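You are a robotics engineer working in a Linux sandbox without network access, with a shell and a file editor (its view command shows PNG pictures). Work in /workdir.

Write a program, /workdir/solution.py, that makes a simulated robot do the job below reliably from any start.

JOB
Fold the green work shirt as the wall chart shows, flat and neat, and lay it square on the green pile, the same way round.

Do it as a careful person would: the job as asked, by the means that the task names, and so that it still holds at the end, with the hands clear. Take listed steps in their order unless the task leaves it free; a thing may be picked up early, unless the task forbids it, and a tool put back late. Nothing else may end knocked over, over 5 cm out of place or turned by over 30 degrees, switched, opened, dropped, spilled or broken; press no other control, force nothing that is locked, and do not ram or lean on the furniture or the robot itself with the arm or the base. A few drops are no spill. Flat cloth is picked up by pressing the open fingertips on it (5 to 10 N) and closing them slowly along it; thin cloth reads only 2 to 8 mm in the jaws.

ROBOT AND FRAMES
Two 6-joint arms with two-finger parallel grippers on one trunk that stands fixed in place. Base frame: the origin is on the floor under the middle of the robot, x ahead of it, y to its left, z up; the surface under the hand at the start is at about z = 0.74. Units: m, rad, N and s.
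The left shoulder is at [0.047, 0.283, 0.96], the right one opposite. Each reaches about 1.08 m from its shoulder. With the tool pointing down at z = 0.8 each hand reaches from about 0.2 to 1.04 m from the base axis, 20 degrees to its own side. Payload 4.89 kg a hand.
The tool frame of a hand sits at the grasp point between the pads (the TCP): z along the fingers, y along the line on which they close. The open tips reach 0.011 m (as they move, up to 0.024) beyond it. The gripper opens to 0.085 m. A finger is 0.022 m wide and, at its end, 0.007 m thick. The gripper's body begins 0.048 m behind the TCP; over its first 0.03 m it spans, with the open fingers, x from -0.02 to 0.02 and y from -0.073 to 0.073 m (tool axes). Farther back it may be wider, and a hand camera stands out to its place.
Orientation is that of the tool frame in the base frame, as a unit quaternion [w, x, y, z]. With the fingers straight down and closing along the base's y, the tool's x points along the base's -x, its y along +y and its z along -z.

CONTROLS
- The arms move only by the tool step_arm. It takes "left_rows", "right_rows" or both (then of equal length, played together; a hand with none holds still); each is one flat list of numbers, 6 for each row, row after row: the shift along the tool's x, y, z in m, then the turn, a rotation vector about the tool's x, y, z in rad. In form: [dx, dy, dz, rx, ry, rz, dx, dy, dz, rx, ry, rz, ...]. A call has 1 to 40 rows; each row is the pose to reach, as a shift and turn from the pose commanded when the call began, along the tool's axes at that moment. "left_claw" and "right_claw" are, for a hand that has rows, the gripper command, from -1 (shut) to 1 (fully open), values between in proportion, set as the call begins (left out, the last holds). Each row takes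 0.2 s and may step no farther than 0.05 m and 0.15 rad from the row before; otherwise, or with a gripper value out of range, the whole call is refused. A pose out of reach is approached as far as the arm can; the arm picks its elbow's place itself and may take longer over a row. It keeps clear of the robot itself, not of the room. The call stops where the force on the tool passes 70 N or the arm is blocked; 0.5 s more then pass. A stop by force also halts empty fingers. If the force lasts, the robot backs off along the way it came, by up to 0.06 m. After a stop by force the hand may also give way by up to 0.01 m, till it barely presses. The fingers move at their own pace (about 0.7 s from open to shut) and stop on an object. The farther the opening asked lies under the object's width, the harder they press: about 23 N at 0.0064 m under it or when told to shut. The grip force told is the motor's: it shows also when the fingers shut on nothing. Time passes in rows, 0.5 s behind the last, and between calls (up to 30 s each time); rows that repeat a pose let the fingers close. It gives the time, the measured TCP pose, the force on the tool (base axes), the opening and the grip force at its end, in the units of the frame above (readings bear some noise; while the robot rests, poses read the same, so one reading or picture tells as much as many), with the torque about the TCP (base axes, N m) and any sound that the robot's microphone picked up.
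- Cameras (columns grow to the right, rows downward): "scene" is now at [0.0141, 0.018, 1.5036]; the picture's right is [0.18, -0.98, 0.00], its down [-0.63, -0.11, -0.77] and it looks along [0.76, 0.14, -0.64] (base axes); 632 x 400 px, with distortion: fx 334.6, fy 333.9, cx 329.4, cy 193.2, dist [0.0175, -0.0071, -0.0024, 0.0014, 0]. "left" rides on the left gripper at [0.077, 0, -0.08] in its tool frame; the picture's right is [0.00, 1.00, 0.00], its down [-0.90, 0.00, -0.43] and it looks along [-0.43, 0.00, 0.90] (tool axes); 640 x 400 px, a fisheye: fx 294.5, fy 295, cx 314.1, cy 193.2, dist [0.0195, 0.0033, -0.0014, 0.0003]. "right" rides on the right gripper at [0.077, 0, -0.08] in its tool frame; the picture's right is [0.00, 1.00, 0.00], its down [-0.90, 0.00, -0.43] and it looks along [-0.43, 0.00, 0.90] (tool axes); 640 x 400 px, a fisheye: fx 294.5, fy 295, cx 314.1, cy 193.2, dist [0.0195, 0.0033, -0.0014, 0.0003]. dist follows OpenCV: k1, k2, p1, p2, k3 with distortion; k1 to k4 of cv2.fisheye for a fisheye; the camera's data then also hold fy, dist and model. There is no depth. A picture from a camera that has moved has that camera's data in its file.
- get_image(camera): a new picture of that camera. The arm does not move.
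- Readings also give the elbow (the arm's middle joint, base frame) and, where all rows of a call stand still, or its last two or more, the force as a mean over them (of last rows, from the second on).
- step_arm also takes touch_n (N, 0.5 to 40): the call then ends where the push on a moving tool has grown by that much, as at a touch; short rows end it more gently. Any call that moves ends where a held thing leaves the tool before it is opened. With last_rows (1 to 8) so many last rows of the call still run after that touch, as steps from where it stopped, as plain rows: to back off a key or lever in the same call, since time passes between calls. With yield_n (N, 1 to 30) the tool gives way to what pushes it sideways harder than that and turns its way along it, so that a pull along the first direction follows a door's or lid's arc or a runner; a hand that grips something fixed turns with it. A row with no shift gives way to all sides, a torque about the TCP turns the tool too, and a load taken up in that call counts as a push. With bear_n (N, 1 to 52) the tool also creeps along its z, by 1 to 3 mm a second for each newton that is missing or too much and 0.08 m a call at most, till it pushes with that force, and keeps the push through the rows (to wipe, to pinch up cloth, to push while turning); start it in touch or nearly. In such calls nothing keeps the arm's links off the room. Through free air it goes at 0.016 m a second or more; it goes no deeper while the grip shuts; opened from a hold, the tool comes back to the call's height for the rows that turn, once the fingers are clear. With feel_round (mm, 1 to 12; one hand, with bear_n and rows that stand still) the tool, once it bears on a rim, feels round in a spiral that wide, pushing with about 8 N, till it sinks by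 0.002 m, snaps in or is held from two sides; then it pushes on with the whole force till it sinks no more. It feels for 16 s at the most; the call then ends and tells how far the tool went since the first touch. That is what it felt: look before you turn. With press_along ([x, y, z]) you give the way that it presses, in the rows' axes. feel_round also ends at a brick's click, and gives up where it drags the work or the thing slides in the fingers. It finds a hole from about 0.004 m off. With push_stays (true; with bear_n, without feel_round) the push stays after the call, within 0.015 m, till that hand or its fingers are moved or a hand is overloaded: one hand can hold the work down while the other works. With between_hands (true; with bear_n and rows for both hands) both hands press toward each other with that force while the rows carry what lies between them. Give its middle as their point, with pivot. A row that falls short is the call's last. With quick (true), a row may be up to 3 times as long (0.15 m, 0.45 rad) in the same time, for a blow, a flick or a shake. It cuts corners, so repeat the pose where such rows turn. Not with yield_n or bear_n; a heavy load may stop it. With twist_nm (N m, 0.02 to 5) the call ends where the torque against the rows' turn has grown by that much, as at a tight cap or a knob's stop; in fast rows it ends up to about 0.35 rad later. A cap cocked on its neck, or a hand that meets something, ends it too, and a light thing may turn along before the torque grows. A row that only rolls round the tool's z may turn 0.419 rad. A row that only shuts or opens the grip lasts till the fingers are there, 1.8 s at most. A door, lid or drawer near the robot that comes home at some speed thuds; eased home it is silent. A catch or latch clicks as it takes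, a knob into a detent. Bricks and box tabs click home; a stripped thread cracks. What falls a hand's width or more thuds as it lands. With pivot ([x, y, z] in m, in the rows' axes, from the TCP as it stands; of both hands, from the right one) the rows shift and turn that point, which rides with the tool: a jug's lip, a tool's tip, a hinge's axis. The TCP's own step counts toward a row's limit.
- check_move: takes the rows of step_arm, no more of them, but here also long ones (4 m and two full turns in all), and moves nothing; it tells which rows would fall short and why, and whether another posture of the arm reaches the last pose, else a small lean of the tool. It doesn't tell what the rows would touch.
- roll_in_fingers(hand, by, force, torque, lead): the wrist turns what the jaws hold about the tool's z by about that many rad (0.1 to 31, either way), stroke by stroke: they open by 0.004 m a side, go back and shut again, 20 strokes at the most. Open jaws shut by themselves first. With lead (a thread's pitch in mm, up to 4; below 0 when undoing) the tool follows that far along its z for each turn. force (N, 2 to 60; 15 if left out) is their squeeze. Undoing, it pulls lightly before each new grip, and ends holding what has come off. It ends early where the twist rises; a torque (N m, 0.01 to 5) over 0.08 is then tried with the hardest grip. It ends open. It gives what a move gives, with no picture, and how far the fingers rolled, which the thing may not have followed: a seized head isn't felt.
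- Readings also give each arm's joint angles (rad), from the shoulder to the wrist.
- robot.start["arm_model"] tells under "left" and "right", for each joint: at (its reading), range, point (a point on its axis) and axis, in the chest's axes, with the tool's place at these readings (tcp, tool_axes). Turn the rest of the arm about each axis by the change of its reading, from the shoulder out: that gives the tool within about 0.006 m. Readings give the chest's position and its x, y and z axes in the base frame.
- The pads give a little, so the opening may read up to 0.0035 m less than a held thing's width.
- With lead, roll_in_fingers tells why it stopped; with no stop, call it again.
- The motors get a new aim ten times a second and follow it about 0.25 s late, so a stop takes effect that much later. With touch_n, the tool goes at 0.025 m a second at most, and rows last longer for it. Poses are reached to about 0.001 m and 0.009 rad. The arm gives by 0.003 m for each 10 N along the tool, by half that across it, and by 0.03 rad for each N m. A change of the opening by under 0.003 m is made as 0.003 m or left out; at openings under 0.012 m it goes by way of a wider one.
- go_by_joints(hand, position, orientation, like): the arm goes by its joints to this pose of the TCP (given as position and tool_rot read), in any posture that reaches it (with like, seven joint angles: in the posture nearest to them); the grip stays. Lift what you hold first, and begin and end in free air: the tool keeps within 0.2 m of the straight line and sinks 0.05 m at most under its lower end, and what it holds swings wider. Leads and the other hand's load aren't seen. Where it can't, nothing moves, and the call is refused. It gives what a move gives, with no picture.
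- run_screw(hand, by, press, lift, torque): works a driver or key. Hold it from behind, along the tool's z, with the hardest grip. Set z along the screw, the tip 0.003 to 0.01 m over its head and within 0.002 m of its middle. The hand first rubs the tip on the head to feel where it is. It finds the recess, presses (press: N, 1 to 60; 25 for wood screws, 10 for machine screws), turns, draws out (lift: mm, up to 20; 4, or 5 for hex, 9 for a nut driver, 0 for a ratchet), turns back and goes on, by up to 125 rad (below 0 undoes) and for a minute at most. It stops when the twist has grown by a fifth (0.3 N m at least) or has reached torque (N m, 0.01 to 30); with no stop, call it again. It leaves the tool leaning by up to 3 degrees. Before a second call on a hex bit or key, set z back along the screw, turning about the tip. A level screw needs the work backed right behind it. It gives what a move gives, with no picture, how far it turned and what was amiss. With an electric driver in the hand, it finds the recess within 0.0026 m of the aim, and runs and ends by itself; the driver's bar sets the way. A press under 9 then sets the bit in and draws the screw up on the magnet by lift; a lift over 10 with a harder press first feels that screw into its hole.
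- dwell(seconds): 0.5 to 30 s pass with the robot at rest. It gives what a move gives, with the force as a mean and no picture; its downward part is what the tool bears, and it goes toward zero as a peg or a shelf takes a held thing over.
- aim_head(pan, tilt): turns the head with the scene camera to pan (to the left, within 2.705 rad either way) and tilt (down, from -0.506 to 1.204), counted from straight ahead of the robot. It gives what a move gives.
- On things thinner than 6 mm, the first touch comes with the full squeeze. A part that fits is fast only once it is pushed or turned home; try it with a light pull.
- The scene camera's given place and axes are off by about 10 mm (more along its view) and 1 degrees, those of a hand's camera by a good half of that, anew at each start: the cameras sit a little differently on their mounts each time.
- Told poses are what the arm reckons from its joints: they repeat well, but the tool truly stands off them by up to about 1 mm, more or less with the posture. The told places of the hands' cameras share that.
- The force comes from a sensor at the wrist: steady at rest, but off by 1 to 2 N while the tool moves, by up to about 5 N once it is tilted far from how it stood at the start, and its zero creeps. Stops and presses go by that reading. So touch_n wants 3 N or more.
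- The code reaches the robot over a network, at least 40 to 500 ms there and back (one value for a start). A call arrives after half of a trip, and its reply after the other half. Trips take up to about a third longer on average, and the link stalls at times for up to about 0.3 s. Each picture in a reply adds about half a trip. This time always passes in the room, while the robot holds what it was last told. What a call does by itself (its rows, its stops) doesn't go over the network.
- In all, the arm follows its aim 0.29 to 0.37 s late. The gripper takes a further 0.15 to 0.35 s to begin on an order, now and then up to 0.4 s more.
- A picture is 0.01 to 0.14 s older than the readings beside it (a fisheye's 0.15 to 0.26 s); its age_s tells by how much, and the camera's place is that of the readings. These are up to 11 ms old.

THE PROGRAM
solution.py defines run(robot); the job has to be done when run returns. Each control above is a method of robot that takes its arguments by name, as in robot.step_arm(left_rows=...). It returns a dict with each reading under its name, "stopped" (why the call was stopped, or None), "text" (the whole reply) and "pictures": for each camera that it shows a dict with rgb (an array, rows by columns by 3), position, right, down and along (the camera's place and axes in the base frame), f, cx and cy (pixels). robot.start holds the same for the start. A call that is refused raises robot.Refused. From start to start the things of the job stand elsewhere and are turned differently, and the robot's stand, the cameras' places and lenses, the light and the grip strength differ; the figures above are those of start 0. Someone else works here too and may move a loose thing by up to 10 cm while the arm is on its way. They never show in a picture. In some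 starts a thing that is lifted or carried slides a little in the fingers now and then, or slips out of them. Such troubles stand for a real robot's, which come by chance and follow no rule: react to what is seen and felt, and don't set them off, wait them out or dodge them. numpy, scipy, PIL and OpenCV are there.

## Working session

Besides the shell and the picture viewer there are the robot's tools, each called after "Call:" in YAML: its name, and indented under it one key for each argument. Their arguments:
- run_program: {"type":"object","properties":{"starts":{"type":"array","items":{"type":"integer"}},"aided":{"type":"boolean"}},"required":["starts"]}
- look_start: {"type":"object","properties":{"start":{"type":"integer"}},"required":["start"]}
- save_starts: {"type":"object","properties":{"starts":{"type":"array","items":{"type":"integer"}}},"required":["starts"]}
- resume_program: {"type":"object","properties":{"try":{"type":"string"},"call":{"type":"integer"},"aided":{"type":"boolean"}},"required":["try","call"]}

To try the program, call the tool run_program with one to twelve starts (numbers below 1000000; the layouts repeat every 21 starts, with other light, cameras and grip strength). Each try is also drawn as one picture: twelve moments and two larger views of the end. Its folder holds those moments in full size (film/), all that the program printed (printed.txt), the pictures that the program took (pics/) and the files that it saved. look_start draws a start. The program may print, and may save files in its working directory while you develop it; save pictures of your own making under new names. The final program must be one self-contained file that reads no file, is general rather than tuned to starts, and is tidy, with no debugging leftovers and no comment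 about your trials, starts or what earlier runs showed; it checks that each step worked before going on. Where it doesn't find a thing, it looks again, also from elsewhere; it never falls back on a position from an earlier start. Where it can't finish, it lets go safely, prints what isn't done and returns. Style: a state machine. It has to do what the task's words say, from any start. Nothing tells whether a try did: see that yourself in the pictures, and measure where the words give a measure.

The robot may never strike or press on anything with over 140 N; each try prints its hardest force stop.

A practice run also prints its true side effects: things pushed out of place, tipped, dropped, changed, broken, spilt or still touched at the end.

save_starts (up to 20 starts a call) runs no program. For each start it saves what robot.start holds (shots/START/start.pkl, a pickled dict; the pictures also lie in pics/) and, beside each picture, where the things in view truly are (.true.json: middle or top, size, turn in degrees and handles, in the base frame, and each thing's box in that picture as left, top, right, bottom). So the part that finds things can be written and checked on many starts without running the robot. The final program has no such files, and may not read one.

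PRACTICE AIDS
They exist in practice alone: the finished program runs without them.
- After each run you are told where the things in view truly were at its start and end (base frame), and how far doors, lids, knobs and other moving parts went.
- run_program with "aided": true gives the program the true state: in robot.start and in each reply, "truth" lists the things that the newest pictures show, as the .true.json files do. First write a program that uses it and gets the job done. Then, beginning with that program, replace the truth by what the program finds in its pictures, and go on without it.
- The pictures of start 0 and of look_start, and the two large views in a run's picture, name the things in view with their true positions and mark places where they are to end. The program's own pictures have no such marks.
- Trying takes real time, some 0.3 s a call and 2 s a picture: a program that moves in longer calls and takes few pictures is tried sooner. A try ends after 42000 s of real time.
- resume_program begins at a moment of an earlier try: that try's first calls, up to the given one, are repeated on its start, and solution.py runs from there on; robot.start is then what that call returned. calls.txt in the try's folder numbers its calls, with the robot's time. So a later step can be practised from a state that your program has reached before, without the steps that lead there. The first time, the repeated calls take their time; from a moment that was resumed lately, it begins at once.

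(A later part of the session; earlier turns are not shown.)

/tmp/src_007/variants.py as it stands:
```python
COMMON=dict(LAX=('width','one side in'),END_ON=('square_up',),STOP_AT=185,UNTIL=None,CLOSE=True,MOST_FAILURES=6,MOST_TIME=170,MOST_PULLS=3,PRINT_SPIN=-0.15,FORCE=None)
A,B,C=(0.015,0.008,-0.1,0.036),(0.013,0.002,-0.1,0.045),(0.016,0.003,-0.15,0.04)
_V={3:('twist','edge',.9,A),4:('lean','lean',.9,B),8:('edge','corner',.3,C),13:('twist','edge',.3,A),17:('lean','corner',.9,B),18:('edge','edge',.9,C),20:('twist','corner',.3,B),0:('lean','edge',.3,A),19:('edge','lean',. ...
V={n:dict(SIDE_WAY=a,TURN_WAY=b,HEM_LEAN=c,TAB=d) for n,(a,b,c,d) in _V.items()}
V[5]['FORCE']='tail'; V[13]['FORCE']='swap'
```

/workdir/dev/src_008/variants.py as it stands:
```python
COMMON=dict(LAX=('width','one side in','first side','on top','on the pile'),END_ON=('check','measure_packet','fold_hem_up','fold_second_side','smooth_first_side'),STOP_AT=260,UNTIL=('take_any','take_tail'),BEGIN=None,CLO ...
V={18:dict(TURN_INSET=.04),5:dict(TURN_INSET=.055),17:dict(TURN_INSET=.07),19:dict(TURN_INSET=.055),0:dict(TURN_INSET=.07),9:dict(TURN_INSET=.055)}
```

```bash
cd /workdir && sed -n 1,330p src/s4_states.py
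```

```text
# ---------------------------------------------------------------- ways of the hands

QUARTER = np.pi / 2
CORNER_INSET, EDGE_INSET = 0.021, 0.018
LAY_SPEED = 0.25
NEAREST_X = 0.3


def vantage(hand, target, yaw=0.0, height=0.42):
    """An aim from which the hand's camera has a place in the middle of its clear field."""
    base, front = arm_base(hand)[:2], heading(yaw)
    place = base + unit(target - base) * np.clip(span(hand, target), 0.4, 0.76)
    ahead, aside = np.arctan(vec((target - place) @ front + 0.077, (target - place) @ left_of(front)) / (height + 0.1))
    return Aim(above(place, height), yaw, (ahead - 0.21) * front + aside / 2 * left_of(front))


class Hold:
    """Both hands on one edge of the cloth, the left one higher by rise. Its angle points from right to left."""

    def __init__(self, room, width, left_twist, right_twist, rise=0.0):
        self.room, self.width, self.twist = room, width, {LEFT: left_twist, RIGHT: right_twist}
        self.rise = {LEFT: rise, RIGHT: 0.0}

    def at(self, middle, height, angle=QUARTER, lean=(0.0, 0.0)):
        half = np.sqrt(self.width ** 2 - self.rise[LEFT] ** 2) / 2 * heading(angle)
        places = {hand: middle + SIDE[hand] * half for hand in HANDS}
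        return {hand: Aim(above(place, max(height + self.rise[hand], self.room.ground(place) + 0.022)),
                          angle + self.twist[hand], lean) for hand, place in places.items()}

    def lay(self, end, way, length, angle=QUARTER, floor=0.0, lean=0.0, drag=0.04, height=0.022):
        """Stops that lay a hanging sheet out along a way, trailing its lower edge by drag before it stays."""
        flat = length + 0.022 - height
        return [self.at(end - (flat + drag) * way, floor + length + 0.03, angle),
                self.at(end - (flat - 0.05) * way, floor + length - 0.03, angle),
                self.at(end - 0.4 * flat * way, floor + height + 0.44 * flat, angle),
                self.at(end - 0.05 * way, floor + height + 0.04, angle, -0.7 * lean * way),
                self.at(end, floor + height, angle, -lean * way)]


def fold_arc(room, grip, way, travel, end_height, lean):
    """Aims that carry a pinched edge over a fold, a given distance along a way."""
    aims = []
    for share in np.linspace(0, 1, 7)[1:]:
        place = grip.position[:2] + way * travel / 2 * (1 - np.cos(np.pi * share))
        height = max(room.ground(place) + end_height, 0.38 * travel * np.sin(np.pi * share))
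        aims.append(Aim(above(place, height), grip.yaw, -lean * way * share ** 1.5))
    return aims


def as_stops(paths):
    return [dict(zip(paths, aims)) for aims in zip(*paths.values())]


# ---------------------------------------------------------------- the job

class Job:
    """The state machine. Each state is a method that returns the next one, or None when all is done."""

    def __init__(self, robot):
        self.robot, self.room, self.eyes = robot, Room(), Eyes(robot)
        self.arms = Arms(robot, self.room)
        self.shirt_at, self.packet, self.shoulders, self.pile_home = None, None, None, None
        self.keeper, self.slides, self.failures = LEFT, 0, 0
        self.done, self.after_return = False, None

    def run(self, state):
        while state:
            try:
                state = state()
            except (Trouble, Unlike, self.robot.Refused) as problem:
                print(f'{state.__name__}: {problem}')
                self.failures += 1
                state = self.recovery(state, problem)
        print('The shirt lies folded on the pile.' if self.done else 'Not done: the shirt does not lie folded on the pile.')
        if self.pile_is_away():
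            print('Not done: the pile is not back in its place.')

    # -- helpers

    def spot(self, point, inward, inset, height=0.003, near=0.0):
        """A pinch at an inset from a tip or an edge, closing across the way into the cloth; deeper after a miss."""
        return Aim(above(point + (inset + 0.005 * self.arms.misses) * inward, height),
                   near + wrap(angle_of(inward) - near), level=True)

    def hanging(self, top, kind):
        """The depths under a point at which the head's camera sees a kind of surface, one for each small patch."""
        view, window = self.eyes.view('scene'), cells((-0.12, 0.1), (0.12, top[2] - TABLE), 0.005)
        points = (top + np.dstack([0 * window[..., 0], window * [1, -1]])).astype('f4')
        return window[opened(cv2.remap(view.kinds, *view.pixels(points), cv2.INTER_NEAREST) == kind, 1), 1]

    def look(self, targets, inward=0.0):
        """Views of a place by each of these hands, turned inward by an angle; they first let go of what they hold."""
        stop = {hand: vantage(hand, vec(*target), -SIDE[hand] * inward) for hand, target in targets.items()}
        if any(hand in self.arms.shut or self.arms.height(hand) < 0.15 for hand in stop):
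            self.arms.let_go(list(stop), [stop])
        else:
            self.arms.half_turns.update(dict.fromkeys(stop, 0.0))
            self.arms.move([stop], rest=2, opening=PINCH_OPENING)
        return [self.eyes.view(hand) for hand in stop]

    def inspect(self):
        """The shirt's shape where it was last known to lie, seen by both hands."""
        shape = Shape(self.look({hand: self.shirt_at + [0.0, 0.17 * SIDE[hand]] for hand in HANDS}, QUARTER), self.room)
        self.shirt_at = shape.middle
        return shape

    def middle_of_strip(self):
        room = self.room
        return vec(max(room.front + 0.3, 0.55), np.clip(-0.06, room.right() + 0.17, room.left - 0.3))

    def hem_hold(self, width=0.42):
        return Hold(self.room, width, -0.75 * np.pi, -0.25 * np.pi)

    # -- states

    def survey(self):
        """Calibrate the hand cameras and find the table, the pile and the shirt."""
        room, views = self.room, [self.eyes.first[hand] for hand in HANDS]
        for aside in (0.0, -0.08, 0.08):
            for stop in ({LEFT: Aim((0.46, 0.24 + aside, 1.16), 0.0, (-0.22, 0.0)),
                          RIGHT: Aim((0.52, -0.3 + aside, 1.18), 0.0, (-0.05, -0.1))},
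                         {LEFT: Aim((0.6, 0.2 + aside, 1.12), -1.5),
                          RIGHT: Aim((0.6, -0.26 + aside, 1.12), 1.5, (0.0, -0.15))}):
                self.arms.move([stop], rest=3)
                views += [self.eyes.view(hand) for hand in HANDS]
            if calibrate(views, self.eyes.mounts) and find_room(views, room):
                room.pile = find_pile(views, cells((room.front, room.wall), (room.back, 0.3)))
            if room.pile:
                break
        else:
            raise Unlike('the pile is not in sight')
        find_clutter(views, room)
        self.shirt_at = Shape(views, room).middle
        self.robot.aim_head(pan=angle_of(self.middle_of_strip()), tilt=0.62)
        return self.take_heap

    def doubled_hold(self):
        """The hold in which the shirt hangs doubled, and the stop at which it is stretched."""
        hold = Hold(self.room, 0.5, -1.1 * np.pi, 0.0)
        return hold, hold.at(vec(max(self.room.front + 0.18, 0.46), self.middle_of_strip()[1] + 0.03), 0.54)

    def take_heap(self):
        """The right hand takes the chest by its print, and the left hand the hem corner farthest from it."""
        shape = self.inspect()
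        gear = shape.find_print(0.025)
        expect(gear is not None, 'the print does not show')
        tip, inward = shape.tip(lambda points: np.linalg.norm(points - gear.middle, axis=1), 0.03)
        away = unit(gear.middle - tip)
        rim = shape.tip(lambda points: points @ away)[0] - gear.middle
        chest = gear.middle + (rim / 2 if norm(rim) < 0.08 else 0.0)
        hang = self.doubled_hold()[1]
        self.arms.pinch({LEFT: self.spot(tip - TAB[1] * left_of(inward), heading(angle_of(inward) + TAB[2]), TAB[0], 0.004, near=-1.0),
                         RIGHT: self.spot(chest, -away, 0.0, 0.012, near=2.0)},
                        [hang, {**hang, LEFT: self.hem_hold().at(self.middle_of_strip(), 0.7)[LEFT]}], TAB[3])
        return self.lay_half_folded

    def lay_doubled(self, least):
        """Stretch the shirt between the hands and lay it down, what hangs lowest nearest to the robot."""
        arms, room, (hold, hang) = self.arms, self.room, self.doubled_hold()
        low = min(arms.height(hand) for hand in HANDS)
        arms.move([{hand: arms.here(hand).shifted(0, 0, max(low + 0.15 - arms.height(hand), 0)) for hand in HANDS},
                   hang], 0.4, rest=2)
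        hold.width = arms.stretch(0.82) - 0.005
        expect(hold.width > least, 'the hands do not hold the right places')
        y, height = (min(room.left - 0.09, 0.25), 0.022) if hold.width < 0.635 else (room.left + 0.03, 0.18)
        x = min(max(room.front + 0.08, 0.36) + 0.49 - height, farthest_x(LEFT, y, 1.0))
        arms.move(hold.lay(vec(x, y - hold.width / 2), vec(1.0, 0.0), 0.43, height=height), LAY_SPEED)

    def lay_half_folded(self):
        """Stretched from a hem corner to the chest or the collar, the shirt hangs with its other hem corner lowest."""
        self.lay_doubled(0.52)
        return self.take_second_corner

    def take_second_corner(self):
        arms, held = self.arms, self.arms.place(LEFT)
        shape = Shape(self.look({RIGHT: held + [arms.height(LEFT) - 0.32, -0.25]}), self.room)
        tip, inward = shape.tip(lambda points: points @ heading(0.9 * np.pi))
        expect(0.35 < norm(tip - held) + arms.height(LEFT) < 0.56, 'the second hem corner has not come out')
        arms.pinch({RIGHT: self.spot(tip, inward, CORNER_INSET)}, [self.hem_hold().at(self.middle_of_strip(), 0.7)])
        return self.hang_by_hem

    def hang_by_hem(self):
        """Hung by both hem corners the shirt falls open; it is then laid chest up, hem toward the robot."""
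        arms, hold, middle = self.arms, self.hem_hold(), self.middle_of_strip()
        line = arms.place(LEFT) - arms.place(RIGHT)
        between = (arms.place(LEFT) + arms.place(RIGHT)) / 2
        hold.width = min(hold.width, norm(line))
        lifted = hold.at((between + middle) / 2, 0.45, QUARTER + wrap(angle_of(line) - QUARTER) / 2)
        hold.width = 0.41
        arms.move([{hand: arms.here(hand).shifted(0, 0, 0.15) for hand in HANDS}, lifted, hold.at(middle, 0.76)], 0.4, rest=2)
        hold.width = arms.stretch(0.53)
        expect(0.4 < hold.width < 0.497, 'the hands do not hold the two hem corners')
        hold.width -= 0.005
        pale = self.hanging((arms.position[LEFT] + arms.position[RIGHT]) / 2, PALE)
        if (abs(pale - PRINT_AT - 0.02) < 0.1).sum() > 64:
            return self.swap_hands
        stops = hold.lay(vec(NEAREST_X, middle[1]), vec(-1.0, 0.0), COLLAR_AT, drag=0.06, height=0.14)
        arms.move(stops[:1], 0.35)
        arms.move(stops[1:], LAY_SPEED)
        return self.take_shoulder

    def side_hold(self, width=0.58):
        """The hold by a hem corner and its shoulder, and where the hands' middle ends laying the shirt."""
        end = vec(max(self.room.front + 0.08, 0.39), self.room.left - 0.04 - width / 2)
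        return Hold(self.room, width, -np.pi, 0.0, FIRST_RISE), end

    def take_shoulder(self):
        """The right hand moves from its corner to where the first side fold meets the shoulder."""
        arms, hem = self.arms, self.arms.place(LEFT)
        shape = Shape(self.look({RIGHT: hem + [0.46, -0.2]}), self.room)
        gear = shape.find_print(CLOTH_HEIGHT)
        expect(gear is not None, 'the chest does not show')
        up, left = vec(1.0, 0.0), vec(0.0, 1.0)
        collar = shape.tip(lambda points: points @ (up + 0.15 * left))[0]
        rim = shape.outline[shape.free & ((shape.outline - collar) @ left > 0.02)]
        rim = rim[abs(np.linalg.norm(rim - collar, axis=1) - COLLAR_TO_FOLD) < 0.003]
        expect(len(rim) and norm(collar - gear.middle - [COLLAR_AT - PRINT_AT, 0.07]) < 0.06,
               'the shoulder does not lie open')
        grip = self.spot(rim[np.argmax(rim @ up)], -up, EDGE_INSET, near=np.pi)
        hold, end = self.side_hold()
        stops = hold.lay(end, -up, 0.5)
        arms.pinch({RIGHT: grip}, [stops[0], stops[-1]])
        return self.lay_face_down

    def lay_face_down(self):
        """Hung by hem corner and shoulder, the shirt is laid chest down, and that side is folded in."""
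        arms, (hold, end) = self.arms, self.side_hold()
        line = arms.place(LEFT) - arms.place(RIGHT)
        between, angle = (arms.place(LEFT) + arms.place(RIGHT)) / 2, np.pi + wrap(angle_of(line) - np.pi)
        hold.width = min(norm(line), 0.57)
        goal = vec(self.middle_of_strip()[0] + 0.08, end[1] - 0.01)
        arms.move([hold.at(between + (goal - between) * share, height, angle + (QUARTER - angle) * share)
                   for share, height in ((0.0, 0.12), (0.25, 0.38), (0.6, 0.54), (1.0, 0.56))], 0.4, rest=2)
        hold, end = self.side_hold(arms.stretch(0.71) - 0.01)
        expect(0.57 < hold.width < 0.68, 'the hands do not hold hem corner and shoulder')
        across = vec(1.0, 0.0)
        stops = hold.lay(end, -across, 0.5, drag=0.02)
        for aim in (stop[LEFT] for stop in stops):
            aim.position[0] = min(aim.position[0], farthest_x(LEFT, aim.position[1], 1.0))
        shoulder, corner = stops[-1][RIGHT], stops[-1][LEFT]
        stops += [{RIGHT: shoulder, LEFT: Aim(above(corner.position[:2] + share * (FIRST_RISE + 0.01) * across, height),
                                              corner.yaw, -lean * across)}
                  for share, height, lean in ((0.65, 0.052, 0.4), (1.0, 0.022, 0.6))]
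        arms.move(stops[:1], 0.35)
        arms.move(stops[1:], LAY_SPEED)
        self.shirt_at = end + [0.2, -0.02]
        return self.smooth_first_side

    def measure_from_hem(self, shape):
        """For a shirt with its hem to the left: the near hem corner and the ways to the collar and across."""
        corner = shape.tip(lambda points: points @ vec(-1.0, 1.0))[0]
        point, up = shape.edge(corner, vec(0.0, -1.0), vec(-1.0, 0.0), 0.05, 0.5)
        across = left_of(up)
        hem = shape.profile(point, across, -up, 0.03, 0.25)
        expect(len(hem) >= 6, 'the hem is not in sight')
        return point - up * np.median(hem[:, 1]), up, across

    def smooth_first_side(self):
        """The left hand moves from the corner to the fold. Lifted by the fold, side and sleeve fall smooth."""
        arms, shoulder = self.arms, self.arms.place(RIGHT)
        shape = Shape(self.look({LEFT: self.shirt_at + [-0.05, 0.2]}, QUARTER), self.room)
        origin, up, across = self.measure_from_hem(shape)
        expect(0.3 < (shape.tip(lambda points: points @ (across - up))[0] - origin) @ across < 0.4,
               'the first side is not folded in')
        grip = self.spot(origin + 0.016 * up, across, 0.015).turned(-QUARTER)
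        hem = grip.position[:2]
        end = vec(min(hem[0], shoulder[0]) - 0.02, (hem[1] + shoulder[1]) / 2)
        stops = Hold(self.room, norm(hem - shoulder), -np.pi, 0.0).lay(end, vec(-1.0, 0.0), 0.24, lean=0.5, drag=0.025)
        arms.pinch({LEFT: grip}, [stops[0], stops[-1]])
        arms.move([{hand: arms.here(hand).shifted(0.03, 0, 0.05) for hand in HANDS}, *stops], LAY_SPEED)
        arms.strokes = dict.fromkeys(HANDS, vec(-0.05, 0.0, 0.0))
        return self.fold_second_side

    def fold_second_side(self):
        """The far hem corner and the far sleeve are carried over toward the robot."""
        shape = self.inspect()
        origin, up, across = self.measure_from_hem(shape)
        corner = shape.tip(lambda points: points @ (across - up))[0]
        sleeve = shape.tip(lambda points: points @ (across + 0.25 * up))
        expect(0.32 < (corner - origin) @ across < 0.4 and 0.41 < (sleeve[0] - origin) @ across < 0.56
               and not shape.find_print(CLOTH_HEIGHT), 'the shirt does not lie face down with one side in')
        grips = {LEFT: self.spot(corner + 0.014 * up, -across, 0.02, near=-np.pi).turned(QUARTER),
                 RIGHT: self.spot(*sleeve, 0.024, near=np.pi).turned(-QUARTER)}
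        stops = as_stops({hand: fold_arc(self.room, grip, -across,
                                         2 * ((grip.position[:2] - origin) @ across - STRIP_WIDTH) - SIDE_LOSS[hand], 0.024, 0.6)
                          for hand, grip in grips.items()})
        self.arms.pinch(grips, stops[2::3])
        self.arms.move(stops, LAY_SPEED)
        self.arms.strokes = dict.fromkeys(HANDS, np.r_[-0.05 * across, 0.0])
        self.shirt_at = origin + up * COLLAR_AT / 2 + across * STRIP_WIDTH / 2
        return self.fold_hem_up

    def fold_hem_up(self):
        """Both hem corners are carried over to the shoulders."""
        arms, shape = self.arms, self.inspect()
        origin, up, across = self.measure_from_hem(shape)
        widths = shape.profile(origin, up, across, 0.03, 0.45)[:, 1]
        expect(len(widths) >= 20 and np.percentile(abs(widths - STRIP_WIDTH), 90) < 0.035,
               'the sides are not folded to width')
        corners = [self.spot(shape.tip(lambda points: points @ (sign * across - up))[0] - sign * HEM_GRIP[0] * across,
                             up, HEM_GRIP[1], 0.005).turned(QUARTER) for sign in (-1, 1)]
        travel = HEM_END - 2 * np.mean([(grip.position[:2] - origin) @ up for grip in corners]) - HEM_LOSS
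        crowded = np.clip(self.room.right() + 0.06 - (origin + COLLAR_AT * up)[1], 0.0, 0.13)
        plans = []
        for grips in (dict(zip(HANDS, corners)), dict(zip(HANDS, corners[::-1]))):
            drag = max(crowded, *(1.15 * (span(hand, grip.position[:2] + travel * up) - 1.03) for hand, grip in grips.items()))
            rise, paths = 0.08 + 0.4 * drag, {}
            for hand, grip in grips.items():
                taut = grip.shifted(*(unit(grip.position[:2] - grips[OTHER[hand]].position[:2]) * HEM_SPREAD / 2), 0)
                drawn = taut.shifted(*(-drag * up), 0)
                paths[hand] = [taut.shifted(0, 0, 0.015), drawn.shifted(*(0.65 * rise ** 1.5 * up), rise),
                               *fold_arc(self.room, drawn, up, travel, HEM_H, HEM_LEAN)[1:]]
            stops = as_stops(paths)
            plans.append((arms.choose_half_turns([grips, *stops[-4::3]])[0] + 5 * drag, grips, stops, drag))
        _, grips, stops, drag = min(plans, key=lambda plan: plan[0])
        arms.pinch(grips, stops[-4::3], HEM_GRIP[2])
        arms.move(stops, LAY_SPEED, rest=HEM_REST)
        arms.strokes = dict.fromkeys(HANDS, np.r_[HEM_STROKE[0] * up, HEM_STROKE[1:]])
        self.shirt_at = origin + up * (COLLAR_AT - FOLDED_LENGTH / 2 - drag) + across * STRIP_WIDTH / 2
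        return self.measure_packet

    def find_pile_again(self, views):
        """The pile may have been moved; keep the newer sight of it if it is a clear one."""
        pile = self.room.pile
        gear = find_print(views, cells(pile.middle - 0.22, pile.middle + 0.22), pile.gear.height)
        if gear and gear.spin is not None:
            self.room.pile = pile.following(gear)
```

```bash
cd /workdir && sed -n 331,630p src/s4_states.py; cat src/variants.py
```

```text
    def measure_packet(self):
        """Find the packet by its folded edge, and see whether both hands can lay it on the pile."""
        room = self.room
        views = self.look({LEFT: self.shirt_at + [0.0, 0.12],
                           RIGHT: (self.shirt_at + [0.0, -0.25] + room.pile.middle) / 2}, QUARTER)
        self.find_pile_again(views)
        shape = Shape(views, room)
        corner = shape.tip(lambda points: points @ vec(-1.0, 1.0))[0]
        point, across = shape.edge(corner, vec(1.0, 0.0), vec(0.0, 1.0), 0.03, 0.24)
        up = -left_of(across)
        sides = [shape.profile(point, up, sign * across, 0.02, 0.14)[:, 1] for sign in (-1, 1)]
        expect(min(len(side) for side in sides) >= 5, 'the packet is not in sight')
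        near, far = -np.median(sides[0]), np.median(sides[1])
        expect(abs(far - near - STRIP_WIDTH) < 0.035, 'the packet is not of the right width')
        self.shirt_at = point + across * (near + far) / 2 + up * FOLDED_LENGTH / 2
        self.packet = Box(self.shirt_at, angle_of(up), FOLDED_LENGTH, far - near)
        if self.lack_of_room() > 0.025:
            return self.make_room
        if norm(self.shift_into_reach()) > 0.025:
            return self.fetch_pile
        self.shoulders = {}
        for hand in HANDS:
            aside = self.packet.at(0.0, -SIDE[hand] * (self.packet.width / 2 - SH_GRIP[0]))
            rim = shape.profile(aside, across, up, -0.01, 0.011)[:, 1]
            expect(len(rim) and 0.12 < np.median(rim) < 0.19, 'the shoulders do not lie flat')
            self.shoulders[hand] = aside + np.median(rim) * up
        return self.turn_over

    def shift_into_reach(self):
        """How far the pile must be slid, first sideways and then toward the robot, for the left hand to reach over it."""
        room, pile = self.room, self.room.pile
        place, steps = pile.at(pile.length / 2, pile.width / 2 - 0.03), np.arange(0.0, 0.5, 0.005)
        shift = vec(0.0, 0.0)
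        for way, most in ((pile.across, room.left - 0.43 - room.right()),
                          (-pile.along, pile.middle[0] - pile.length / 2 - max(room.front - 0.09, 0.35))):
            if span(LEFT, place + shift) > 1.02:
                needed = next((step for step in steps if span(LEFT, place + shift + step * way) < 0.98), most)
                shift += max(min(needed, most), 0.0) * way
        return shift

    def lack_of_room(self):
        """How far the packet must go to the left to lie clear of the pile, once that is within reach."""
        pile_edge = self.room.right() + self.shift_into_reach()[1]
        corners = self.packet.corners()[:, 1]
        return min(pile_edge + 0.05 - corners.min(), self.room.left - 0.035 - corners.max())

    def folded_edge(self, inset):
        """Pinches across the packet's folded edge, at an inset from its sides, and the hold that they make."""
        packet = self.packet
        grips = {hand: self.spot(packet.at(-packet.length / 2, -SIDE[hand] * (packet.width / 2 - inset)), packet.along,
                                 0.012, 0.01, near=-QUARTER).turned(SIDE[hand] * QUARTER) for hand in HANDS}
        return grips, Hold(self.room, packet.width - 2 * inset, -np.pi, -2 * np.pi)

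    def make_room(self):
        """The packet is drawn to the left by its folded edge."""
        packet, (grips, hold) = self.packet, self.folded_edge(0.04)
        start, lack = packet.at(0.012 - packet.length / 2, 0.0), self.lack_of_room()
        stops = [hold.at(start, 0.03, packet.angle + 3 * QUARTER),
                 hold.at(start + [0.0, lack - 0.015], 0.024, np.pi, (0.0, -0.5))]
        self.arms.pinch(grips, stops[1:])
        self.arms.move(stops, 0.2)
        self.arms.strokes = dict.fromkeys(HANDS, vec(0.0, 0.05, 0.004))
        self.shirt_at = packet.middle + [0.0, lack]
        return self.measure_packet

    def slide_pile(self, shift, lean):
        """The right hand's open fingers push the pile square to one side, as far as the shift goes that way."""
        arms, pile = self.arms, self.room.pile
        expect(self.slides < 8, 'the pile does not go where it is pushed')
        self.slides += 1
        way, size = max(((sign * way, size) for way, size in ((pile.along, pile.length), (pile.across, pile.width))
                         for sign in (-1, 1)), key=lambda side: side[0] @ shift)
        touch, travel = pile.middle - (size / 2 + 0.011) * way, float(way @ shift)

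        def at(distance, height):
            return {RIGHT: Aim(above(touch + distance * way, height), angle_of(way), lean * way, level=True)}
        arms.move([{LEFT: vantage(LEFT, vec(0.55, 0.35), -QUARTER)}])
        _, short, arms.half_turns = arms.choose_half_turns([at(-0.02, -0.002), at(travel, -0.002)])
        expect(short < 0.02, 'the side of the pile is out of reach')
        arms.move([at(0.0, 0.16), at(-0.02, 0.07), at(-0.02, -0.002)], 0.35, opening=FULL_OPENING)
        self.room.pile = pile.following(Print(pile.gear.middle + travel * way, pile.gear.height, pile.gear.spin))
        arms.move([at(distance, -0.002) for distance in np.linspace(0, travel, 2 + int(travel / 0.06))], 0.1)
        arms.move([at(travel - 0.02, 0.004), at(travel - 0.03, 0.16)], 0.25)

    def fetch_pile(self):
        if self.pile_home is None:
            self.pile_home = self.room.pile.middle
        self.slide_pile(self.shift_into_reach(), 0.0)
        return self.measure_packet

    def turn_over(self):
        """Lifted by shoulders and hem together, the packet is laid on the pile chest up, its fold first."""
        arms, pile, packet = self.arms, self.room.pile, self.packet
        grips = {hand: Aim(above(point - SH_GRIP[1] * packet.along, 0.005), packet.angle + QUARTER, -SH_TILT * packet.along, True)
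                 for hand, point in self.shoulders.items()}
        line = grips[LEFT].position[:2] - grips[RIGHT].position[:2]
        hold, angle = Hold(self.room, norm(line) + TURN_SLACK, -np.pi, -np.pi), packet.angle + 3 * QUARTER
        start = grips[RIGHT].position[:2] + line / 2
        down = [hold.at(pile.at(TURN_END - back, 0.0), pile.gear.height + height, pile.angle + QUARTER, -lean * pile.along)
                for back, height, lean in TURN_PATH]
        over = start - 0.26 * packet.along
        lift = [hold.at(start - 0.03 * packet.along, 0.12, angle), hold.at(over, 0.39, angle),
                hold.at((over + pile.at(-0.18, 0.0)) / 2, 0.4, (angle + pile.angle + QUARTER) / 2), down[0]]
        arms.pinch(grips, [lift[1], down[0], down[-1]], SH_GRIP[2])
        arms.move(lift, 0.3, rest=2)
        arms.move(down[1:], 0.2)
        arms.strokes = dict.fromkeys(HANDS, np.r_[TURN_STROKE[0] * pile.along, TURN_STROKE[1:]])
        return self.smooth_chest

    def smooth_chest(self):
        """The open fingers press the corners of the fold flat and wipe them outward."""
        arms, pile = self.arms, self.room.pile
        stops = [{hand: Aim(above(pile.at(WIPE[0], WIPE[1] * SIDE[hand]), pile.gear.height + height), pile.angle, level=True)
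                  for hand in HANDS} for height in (0.1, 0.05, 0.016)]
        arms.let_go(HANDS, stops[:1])
        arms.move(stops[1:], 0.2, opening=WIPE[3])
        arms.wipe(np.r_[WIPE[2] * pile.along, 0.0])
        return self.check

    def look_at_pile(self):
        middle = self.room.pile.middle
        return self.look({LEFT: middle + [-0.05, 0.3], RIGHT: middle})

    def check(self):
        """The print must lie flat and in the middle on top of the pile, and no cloth may hang out."""
        pile, views = self.room.pile, self.look_at_pile()
        grid = cells(pile.middle - 0.3, pile.middle + 0.3)
        gear = find_print(views, grid, pile.gear.height + 0.02)
        expect(gear and gear.spin is not None, 'the chest does not lie flat on top')
        out = footprint(views, grid, gear.height) & ~pile.covers(grid, 0.025)
        expect(abs(pile.local(gear.middle) - [-0.011, 0.0]).max() < 0.035 and out.sum() * CELL ** 2 < 0.001,
               'the shirt does not lie square on the pile')
        pile.gear, self.done, self.after_return = gear, True, None
        return self.return_pile

    def pile_is_away(self):
        return self.pile_home is not None and norm(self.pile_home - self.room.pile.middle) > 0.025

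    def return_pile(self):
        """If the pile has been slid, it goes back to its place."""
        if not self.pile_is_away():
            return self.after_return
        self.slide_pile(self.pile_home - self.room.pile.middle, 0.5)
        self.find_pile_again(self.look_at_pile())
        return self.return_pile

    # -- when something goes wrong

    def recovery(self, state, problem):
        """The state to go on with after a problem."""
        arms, held = self.arms, [hand for hand in HANDS if self.arms.holds(hand)]
        arms.strokes.clear()
        if state == self.survey or self.failures > MOST_FAILURES + 2:
            return None
        if self.failures > MOST_FAILURES or state == self.clear_up:
            return self.give_up
        if state in (self.make_room, self.fetch_pile, self.turn_over):
            state = self.measure_packet
        if isinstance(problem, Missed) and arms.misses <= 2 or not isinstance(problem, Unlike) and not arms.shut and state in (
                self.fold_second_side, self.fold_hem_up, self.measure_packet, self.check, self.return_pile):
            return state
        arms.misses = 0
        if state == self.return_pile:
            return None
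        if arms.state['time'] > MOST_TIME:
            return self.give_up
        if state == self.check or self.pile_is_away():
            self.after_return = self.take_packet if state == self.check else self.take_any
            return self.clear_up
        if not held or state in (self.take_heap, self.take_any, self.take_second_corner):
            self.shirt_at = self.middle_of_strip()
            return self.take_any
        if RIGHT in held and state in (self.hang_by_hem, self.swap_hands, self.fold_hem_up):
            return self.hand_over
        if state != self.lay_diagonal or self.keeper not in held:
            self.keeper = held[0]
        return self.take_tail

    def aside(self, hand):
        """A stop that takes a hand out of the other's way."""
        return {hand: Aim(above((0.5, self.middle_of_strip()[1] + 0.42 * SIDE[hand]), 0.42), -SIDE[hand] * QUARTER)}

    def hang_from(self, hand):
        """The other hand lets go, and the shirt is hung from this one alone."""
        arms, middle = self.arms, self.middle_of_strip()
        arms.let_go([OTHER[hand]], [self.aside(OTHER[hand])])
        arms.move([{hand: arms.here(hand).shifted(0, 0, max(0.3 - arms.height(hand), 0))}, self.hung(hand)], 0.4, rest=2)

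    def hung(self, hand):
        return {hand: Aim(above(self.middle_of_strip() + [0.0, 0.04 * SIDE[hand]], 0.82), -SIDE[hand] * QUARTER)}

    def put_down(self, hand):
        """Lay the shirt down in the free strip, the held point at its near left."""
        self.hang_from(hand)
        middle = self.shirt_at = self.middle_of_strip()
        self.arms.move([{hand: Aim(above(middle + shift, height), -SIDE[hand] * QUARTER)}
                        for shift, height in (((0.15, -0.02), 0.75), ((0.1, 0.0), 0.3), ((-0.18, 0.1), 0.03))], LAY_SPEED)

    def hand_over(self):
        """The right hand lays its hem corner down for the left hand to take."""
        self.put_down(RIGHT)
        return self.take_any

    def take_any(self):
        """Begin afresh: the left hand takes the shirt by the tip that points its way."""
        shape, front = self.inspect(), self.room.front
        tip, inward = shape.tip(lambda points: points @ heading(0.87 * np.pi) - (points[:, 0] < max(front + 0.015, 0.25)), 0.03)
        self.arms.move([self.aside(RIGHT)])
        self.arms.pinch({LEFT: self.spot(tip, inward, CORNER_INSET, 0.005, near=-1.0)},
                        [self.hung(LEFT), {LEFT: self.hem_hold().at(self.middle_of_strip(), 0.7)[LEFT]}])
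        self.keeper = LEFT
        return self.take_tail

    def take_packet(self):
        """Begin afresh with a badly folded shirt that lies on or next to the pile."""
        chest = self.room.pile.at(0.04, 0.03)
        self.arms.move([self.aside(LEFT)])
        self.arms.pinch({RIGHT: self.spot(chest, vec(0.0, 1.0), 0.0, self.room.pile.gear.height + 0.012)}, [self.hung(RIGHT)])
        self.keeper = RIGHT
        return self.take_tail

    def take_tail(self):
        """What hangs lowest from one hand is a hem corner or a sleeve: it is trailed out on the table."""
        arms, hand = self.arms, self.keeper
        expect(arms.state['time'] < MOST_TIME, 'the shirt does not come open')
        self.hang_from(hand)
        length = self.hanging(arms.position[hand], GREEN).max(initial=0.4)
        start = vec(max(self.room.front + 0.04, 0.36), self.middle_of_strip()[1] - 0.04 * SIDE[hand])
        end = start + [0.34, 0.17 * SIDE[hand]]
        arms.move([{hand: Aim(above(start, min(length + 0.03, 0.8)), -SIDE[hand] * QUARTER)}], 0.35)
        arms.move([{hand: Aim(above(end, length - 0.27), -SIDE[hand] * QUARTER)}], LAY_SPEED)
        return self.pinch_tail

    def pinch_tail(self):
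        """The free hand takes the tail. After two rounds the hands hold a hem corner and the opposite sleeve."""
        arms, hand, kept = self.arms, OTHER[self.keeper], self.arms.place(self.keeper)
        way = unit(vec(-2.0, SIDE[hand]))
        tip, inward = Shape(self.look({hand: kept + 0.33 * way}), self.room).tip(lambda points: points @ way)
        long = arms.height(self.keeper) > 0.39
        arms.pinch({hand: self.spot(tip, inward, CORNER_INSET, 0.004, near=-SIDE[hand])},
                   [self.doubled_hold()[1] if long else self.hung(hand)])
        self.keeper = hand
        return self.lay_diagonal if long else self.take_tail

    def lay_diagonal(self):
        self.lay_doubled(0.68)
        return self.take_collar

    def take_collar(self):
        """With the diagonal laid down, the tip on the near right is the collar, if the left hand has the hem."""
        arms = self.arms
        shape = Shape(self.look({RIGHT: arms.place(LEFT) + [-0.22, -0.5]}), self.room)
        tip, inward = shape.tip(lambda points: points @ heading(-0.886 * np.pi))
        arms.pinch({RIGHT: self.spot(tip, inward, CORNER_INSET, 0.004, near=1.0)}, [self.doubled_hold()[1]])
        return self.lay_half_folded

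    def swap_hands(self):
        """The chest faces the robot: the hem is laid down lengthwise, so that the hands can change corners."""
        hold, middle = self.hem_hold(), self.middle_of_strip()
        self.shirt_at = middle = vec(max(self.room.front + 0.29, 0.56), middle[1])
        self.arms.move([hold.at(middle + [0.0, -0.05], 0.7, 0.0)], 0.3)
        self.arms.move([hold.at(middle + [0.0, aside], height, 0.0) for aside, height in ((-0.07, 0.24), (0.15, 0.03))], LAY_SPEED)
        return self.take_hem

    def take_hem(self):
        shape = self.inspect()
        self.arms.pinch({hand: self.spot(*shape.tip(lambda points: points @ vec(-0.6 * SIDE[hand], 1.0)), CORNER_INSET,
                                         near=-1.0 if hand == LEFT else 4.0) for hand in HANDS},
                        [self.hem_hold().at(self.middle_of_strip(), 0.7)])
        return self.hang_by_hem

    def clear_up(self):
        """Set down what is held and take the hands away."""
        for hand in HANDS:
            if self.arms.holds(hand) and self.arms.height(hand) > 0.1:
                self.put_down(hand)
                break
        self.arms.let_go(HANDS)
        return self.return_pile

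    def give_up(self):
        self.after_return = None
        return self.clear_up


TAB = (0.015, 0.008, -0.1, 0.036)
MOST_FAILURES, MOST_TIME = 6, 400
FIRST_RISE, STRIP_WIDTH, SIDE_LOSS, HEM_LOSS, HEM_LEAN = 0.055, 0.275, {LEFT: 0.035, RIGHT: 0.035}, 0.02, 0.75
HEM_GRIP, HEM_END, HEM_H, HEM_STROKE, HEM_SPREAD, HEM_REST = (0.028, 0.012, 0.04), 0.62, 0.032, (0.06, -0.012, 0.0), 0.023, 0
SH_GRIP, SH_TILT, WIPE = (0.028, 0.033, 0.075), 0.1, (-0.1, 0.1, -0.05, 0.055)
TURN_PATH = ((0.385, 0.345, 0.0), (0.275, 0.28, 0.0), (0.183, 0.22, 0.1), (0.097, 0.15, 0.3), (0.035, 0.08, 0.55), (0.0, 0.036, 0.7))
TURN_SLACK, TURN_END, TURN_STROKE = 0.01, 0.113, (0.07, -0.012, 0.0)


def run(robot):
    job = Job(robot)
    job.run(job.survey)
COMMON=dict(LAX=('width','one side in','first side','on top','on the pile','shoulders do'),END_ON=('check','measure_packet','fold_hem_up','fold_second_side','smooth_first_side'),STOP_AT=260,UNTIL=('take_any','take_tail'),BEGIN=None,SCAN=True,CLOSE=(),FORCE=None,SEE=('turn_over','fold_hem_up'))
V={18:dict(TURN_INSET=.04),5:dict(TURN_INSET=.055),17:dict(TURN_INSET=.07),19:dict(TURN_INSET=.055),0:dict(TURN_INSET=.07),9:dict(TURN_INSET=.055)}
```

```bash
cd /workdir && cat dev/hm.py | head -80; cat src/s9_debug.py
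```

```text
"""hm.py run,run : height map over the pile's top (true z .779) from the scan views."""
from fin import *
from scipy.ndimage import median_filter
def scans(run):
    L=open(f'/workdir/runs/{run}/log.txt').read().split('\n')
    ns=[int(L[i+1].split()[0][1:]) for i,l in enumerate(L[:-1]) if l.strip()=='scan' and L[i+1].startswith('#')]
    return [ns[i:i+3] for i in range(0,len(ns)-2,3)]
def heights(R,ns,k=600,hx=.23,hy=.19):
    box=R.room.pile; px,py=int(2*hy*k),int(2*hx*k); b,a=np.meshgrid((px/2-np.arange(px))/k,(np.arange(py)-py/2)/k,indexing='ij')
    g=(box.middle+a[...,None]*box.along+b[...,None]*box.across).astype('f4'); V=[R.view(n) for n in ns]
    G=[np.log(v.picture['rgb'].astype('f4').mean(2)+5) for v in V]; hs=np.arange(-.004,.125,.0015); S=[]
    B=lambda x,s:cv2.GaussianBlur(x,(0,0),s)
    for h in hs:
        I=[v.sample(q,g,h) for v,q in zip(V,G)]; I=[B(i,.7)-B(i,3) for i in I]; I=[i/np.sqrt(B(i*i,2.5)+2e-5) for i in I]
        S.append(B(I[0]*I[1]+I[1]*I[2]+I[0]*I[2],4.5)/3)
    S=np.array(S); best=S.argmax(0); H=median_filter(hs[best],7); conf=S.max(0)
    col=np.zeros((px,py,3),'u1'); v=V[1]; u,w=v.pixels(np.dstack([g,(TABLE+H).astype('f4')]))
    col=np.clip(cv2.remap(v.picture['rgb'],u,w,cv2.INTER_CUBIC)*(185/np.exp(v.wood[2])),0,255).astype('u1')[...,::-1]
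    return a,b,H-.039,conf,np.ascontiguousarray(col)
if __name__=='__main__':
    o=dict(cols=4,z=1.6); o.update(eval(sys.argv[2]) if len(sys.argv)>2 else {}); ims=[]
    for run in sys.argv[1].split(','):
        if not scans(run): continue
        R=Light(run)
        for ns in scans(run):
            a,b,H,conf,col=heights(R,ns); m=(abs(a+.01)<.14)&(abs(b)<.12)&(conf>.25)
            print(run,ns,'top',round(R.T[ns[0]]['top_z']-.779,3),'mean z',round(R.T[ns[0]]['centre'][2]-.779,3),'pct 5/50/95/99',np.percentile(H[m],[5,50,95,99]).round(3),'conf',round(float(np.median(conf)),2))
            c=cv2.applyColorMap(np.clip(H/.06*255,0,255).astype('u1'),cv2.COLORMAP_JET); c[conf<.2]=128; c[H<-.02]=0
            for im in(col,c):
                im=cv2.resize(im,None,fx=o['z'],fy=o['z'],interpolation=cv2.INTER_CUBIC); k=600*o['z']; p=lambda x,y:(int(im.shape[1]/2+x*k),int(im.shape[0]/2-y*k))
                for x in(-1,1):
                    for y in(-1,1): cv2.line(im,p(x*.18,y*.143),p(x*.15,y*.143),(255,255,255),1); cv2.line(im,p(x*.18,y*.143),p(x*.18,y*.113),(255,255,255),1)
                cv2.putText(im,run,(4,14),0,.5,(0,255,255),1); ims.append(im)
    sheet(ims,o['cols'])


# ================================================================ practice only
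import time as _time, pickle as _pickle, base64 as _b64
_LOG = open('log.txt', 'w')
_T0 = _time.time()
_NOW = {'state': 'start', 'n': 0}
exec(_VARIANTS)


def log(*a):
    print(*a, file=_LOG, flush=True)


def _r(v, k=3):
    return np.round(np.asarray(v, float), k).tolist()


class Logged:
    def __init__(self, robot):
        self.r, self.start, self.Refused, self.last = robot, robot.start, robot.Refused, None
        self.note('start', robot.start, {})

    def note(self, name, r, k):
        extra = {a: b for a, b in k.items() if not a.endswith('_rows')}
        rows = max([len(b) // 6 for a, b in k.items() if a.endswith('_rows')] + [0])
        log(f"#{_NOW['n']} {_NOW['state']} {name} rows={rows} {extra} t={r.get('time')} wall={_time.time() - _T0:.0f} stopped={r.get('stopped')}")
        if name == 'step_arm':
            for h in HANDS:
                if h + '_rows' in k:
                    log('    ', h, _r(r[h + '_position'], 4), 'F', _r(r[h + '_wrist_force'], 1), 'w', r[h + '_gripper_width'])
        for t in r.get('truth') or []:
            if t['name'] == 'green work shirt' and t != self.last or 'folded green' in t['name'] and (name == 'start' or _NOW['state'] in ('measure_packet', 'return_pile') and name == 'get_image' and k['camera'] == 'right'):
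                if t['name'] == 'green work shirt':
                    self.last = t
                log('     T', {a: b for a, b in t.items() if a != 'box'})

    def __getattr__(self, name):
        def call(**k):
            try:
                r = getattr(self.r, name)(**k)
            except self.Refused as e:
                log('REFUSED', name, e)
                raise
            _NOW['n'] += 1
            self.note(name, r, k)
            return r
        return call


def expect(condition, otherwise):
    if not condition:
        log('UNLIKE', otherwise)
        if not any(k in otherwise for k in LAX):
            raise Unlike(otherwise)


def _freeze(o):
    if isinstance(o, View):
        return ('__obj__', 'View', {'wood': _freeze(np.array(o.wood))})
    if type(o).__name__ in ('Box', 'Print', 'Room', 'Arms', 'Eyes', 'Job'):
        return ('__obj__', type(o).__name__, {k: _freeze(v) for k, v in vars(o).items() if k not in ('robot', 'room') and not callable(v)})
    if type(o) is dict:
        return {k: _freeze(v) for k, v in o.items() if k not in ('pictures', 'truth', 'text', 'arm_model')}
    if isinstance(o, np.ndarray):
        return ('__arr__', o.tolist())
    if isinstance(o, np.generic):
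        return o.item()
    return o


def _thaw(o):
    if isinstance(o, tuple) and o and o[0] == '__obj__':
        x = globals()[o[1]].__new__(globals()[o[1]])
        x.__dict__.update({k: _thaw(v) for k, v in o[2].items()})
        return x
    if isinstance(o, tuple) and o and o[0] == '__arr__':
        return np.array(o[1])
    if type(o) is dict:
        return {k: _thaw(v) for k, v in o.items()}
    return o


def _wrap_state(name):
    f = getattr(Job, name)

    def g(self):
        _NOW['state'] = name
        log('=====', name, self.arms.state['time'])
        with open('states.txt', 'a') as out:
            print(repr((_NOW['n'], name, _freeze(self), _freeze(self.room))), file=out)
        if self.arms.state['time'] > STOP_AT or name in UNTIL and _NOW.get('begun'):
            print('stopped before', name)
            return None
        _NOW['begun'] = True
        if FORCE == 'tail' and name == 'lay_half_folded' and not _NOW.get('forced'):
            _NOW['forced'] = 1
            raise Unlike('forced')
        try:
            return f(self)
        except (Trouble, Unlike) as e:
            if isinstance(e, Unlike) and name in END_ON:
                print('ended in', name, e)
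                return None
            raise
        except Exception as e:
            import traceback
            log(traceback.format_exc())
            print('crash', repr(e))
            return None
    g.__name__ = name
    setattr(Job, name, g)


_look, _move, _pinch, _stretch = Job.look, Arms.move, Arms.pinch, Arms.stretch
_LATE = ('smooth_first_side', 'fold_second_side', 'fold_hem_up', 'make_room', 'turn_over')


def _closeups(self, at, d=0.14):
    stop = {h: vantage(h, at + [0.0, d * SIDE[h]], -SIDE[h] * QUARTER, 0.24) for h in HANDS if span(h, at + [0.0, d * SIDE[h]]) < 0.95}
    back = {h: self.arms.here(h) for h in stop}
    _move(self.arms, [stop], rest=2)
    for h in stop:
        self.robot.get_image(camera=h)
    if len(stop) == 2:
        _move(self.arms, [back])


def _scan(self):
    pile = self.room.pile
    base = vantage(RIGHT, pile.middle, pile.angle + QUARTER, 0.33)
    for d, e in ((-0.06, 0.02), (0.0, -0.04), (0.06, 0.02)):
        _move(self.arms, [{RIGHT: base.shifted(*(d * pile.along + e * pile.across), 0)}], rest=2, opening=FULL_OPENING)
        log('     scan')
        self.robot.get_image(camera=RIGHT)


def _look2(self, targets, inward=0.0):
    views = _look(self, targets, inward)
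    if _NOW['state'] in _LATE + ('check', 'measure_packet'):
        self.robot.get_image(camera='scene')
    if _NOW['state'] == 'check' and SCAN:
        _scan(self)
    if _NOW['state'] in CLOSE and _NOW.get('closed') != _NOW['state']:
        _NOW['closed'] = _NOW['state']
        _closeups(self, self.room.pile.middle if _NOW['state'] == 'check' else self.shirt_at)
    return views


def _move2(self, stops, *a, **k):
    _move(self, stops, *a, **k)
    if len(self.shut) and _NOW['state'] in ('hang_by_hem', 'lay_face_down', 'lay_diagonal', 'swap_hands') + _LATE:
        self.robot.get_image(camera='scene')
        if _NOW['state'] in SEE:
            for h in HANDS:
                self.robot.get_image(camera=h)


_wipe = Arms.wipe


def _wipe2(self, shift):
    self.robot.get_image(camera='scene')
    _wipe(self, shift)


Arms.wipe = _wipe2


def _pinch2(self, spots, *a, **k):
    log('     pinch', {h: (_r(a.position), round(float(a.yaw), 2)) for h, a in spots.items()})
    _pinch(self, spots, *a, **k)
    if _NOW['state'] in SEE:
        for h in spots:
            self.robot.get_image(camera=h)


def _stretch2(self, most):
    r = _stretch(self, most)
    log('     stretch', round(r, 4))
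    return r


_hanging = Job.hanging


def _hanging2(self, top, kind):
    d = _hanging(self, top, kind)
    log('     hanging', kind, len(d), _r(np.percentile(d, [0, 50, 100])) if len(d) else None)
    if FORCE == 'swap' and kind == PALE and not _NOW.get('forced'):
        _NOW['forced'] = 1
        return np.full(100, PRINT_AT)
    return d


Job.hanging = _hanging2
Job.look, Arms.move, Arms.pinch, Arms.stretch = _look2, _move2, _pinch2, _stretch2
exec(_EXTRA)
for _n in [n for n, f in vars(Job).items() if n in STATES or n.startswith('x_')]:
    _wrap_state(_n)


def run(robot):
    globals().update(COMMON)
    if RESUME:
        _NOW['n'], name, job, room = RESUME
        job, room, robot = _thaw(job), _thaw(room), Logged(robot)
        job.robot = job.arms.robot = job.eyes.robot = robot
        job.room = job.arms.room = room
        job.after_return = None
        for v in job.eyes.first.values():
            v.wood = np.array(v.wood)
        job.run(getattr(job, BEGIN or name))
        return
    key = round(robot.start['left_position'][0], 4)
    globals().update(VARIANTS.get(key, {}))
    log('variant', VARIANTS.get(key))
    job = Job(Logged(robot))
    job.run(job.survey)
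```

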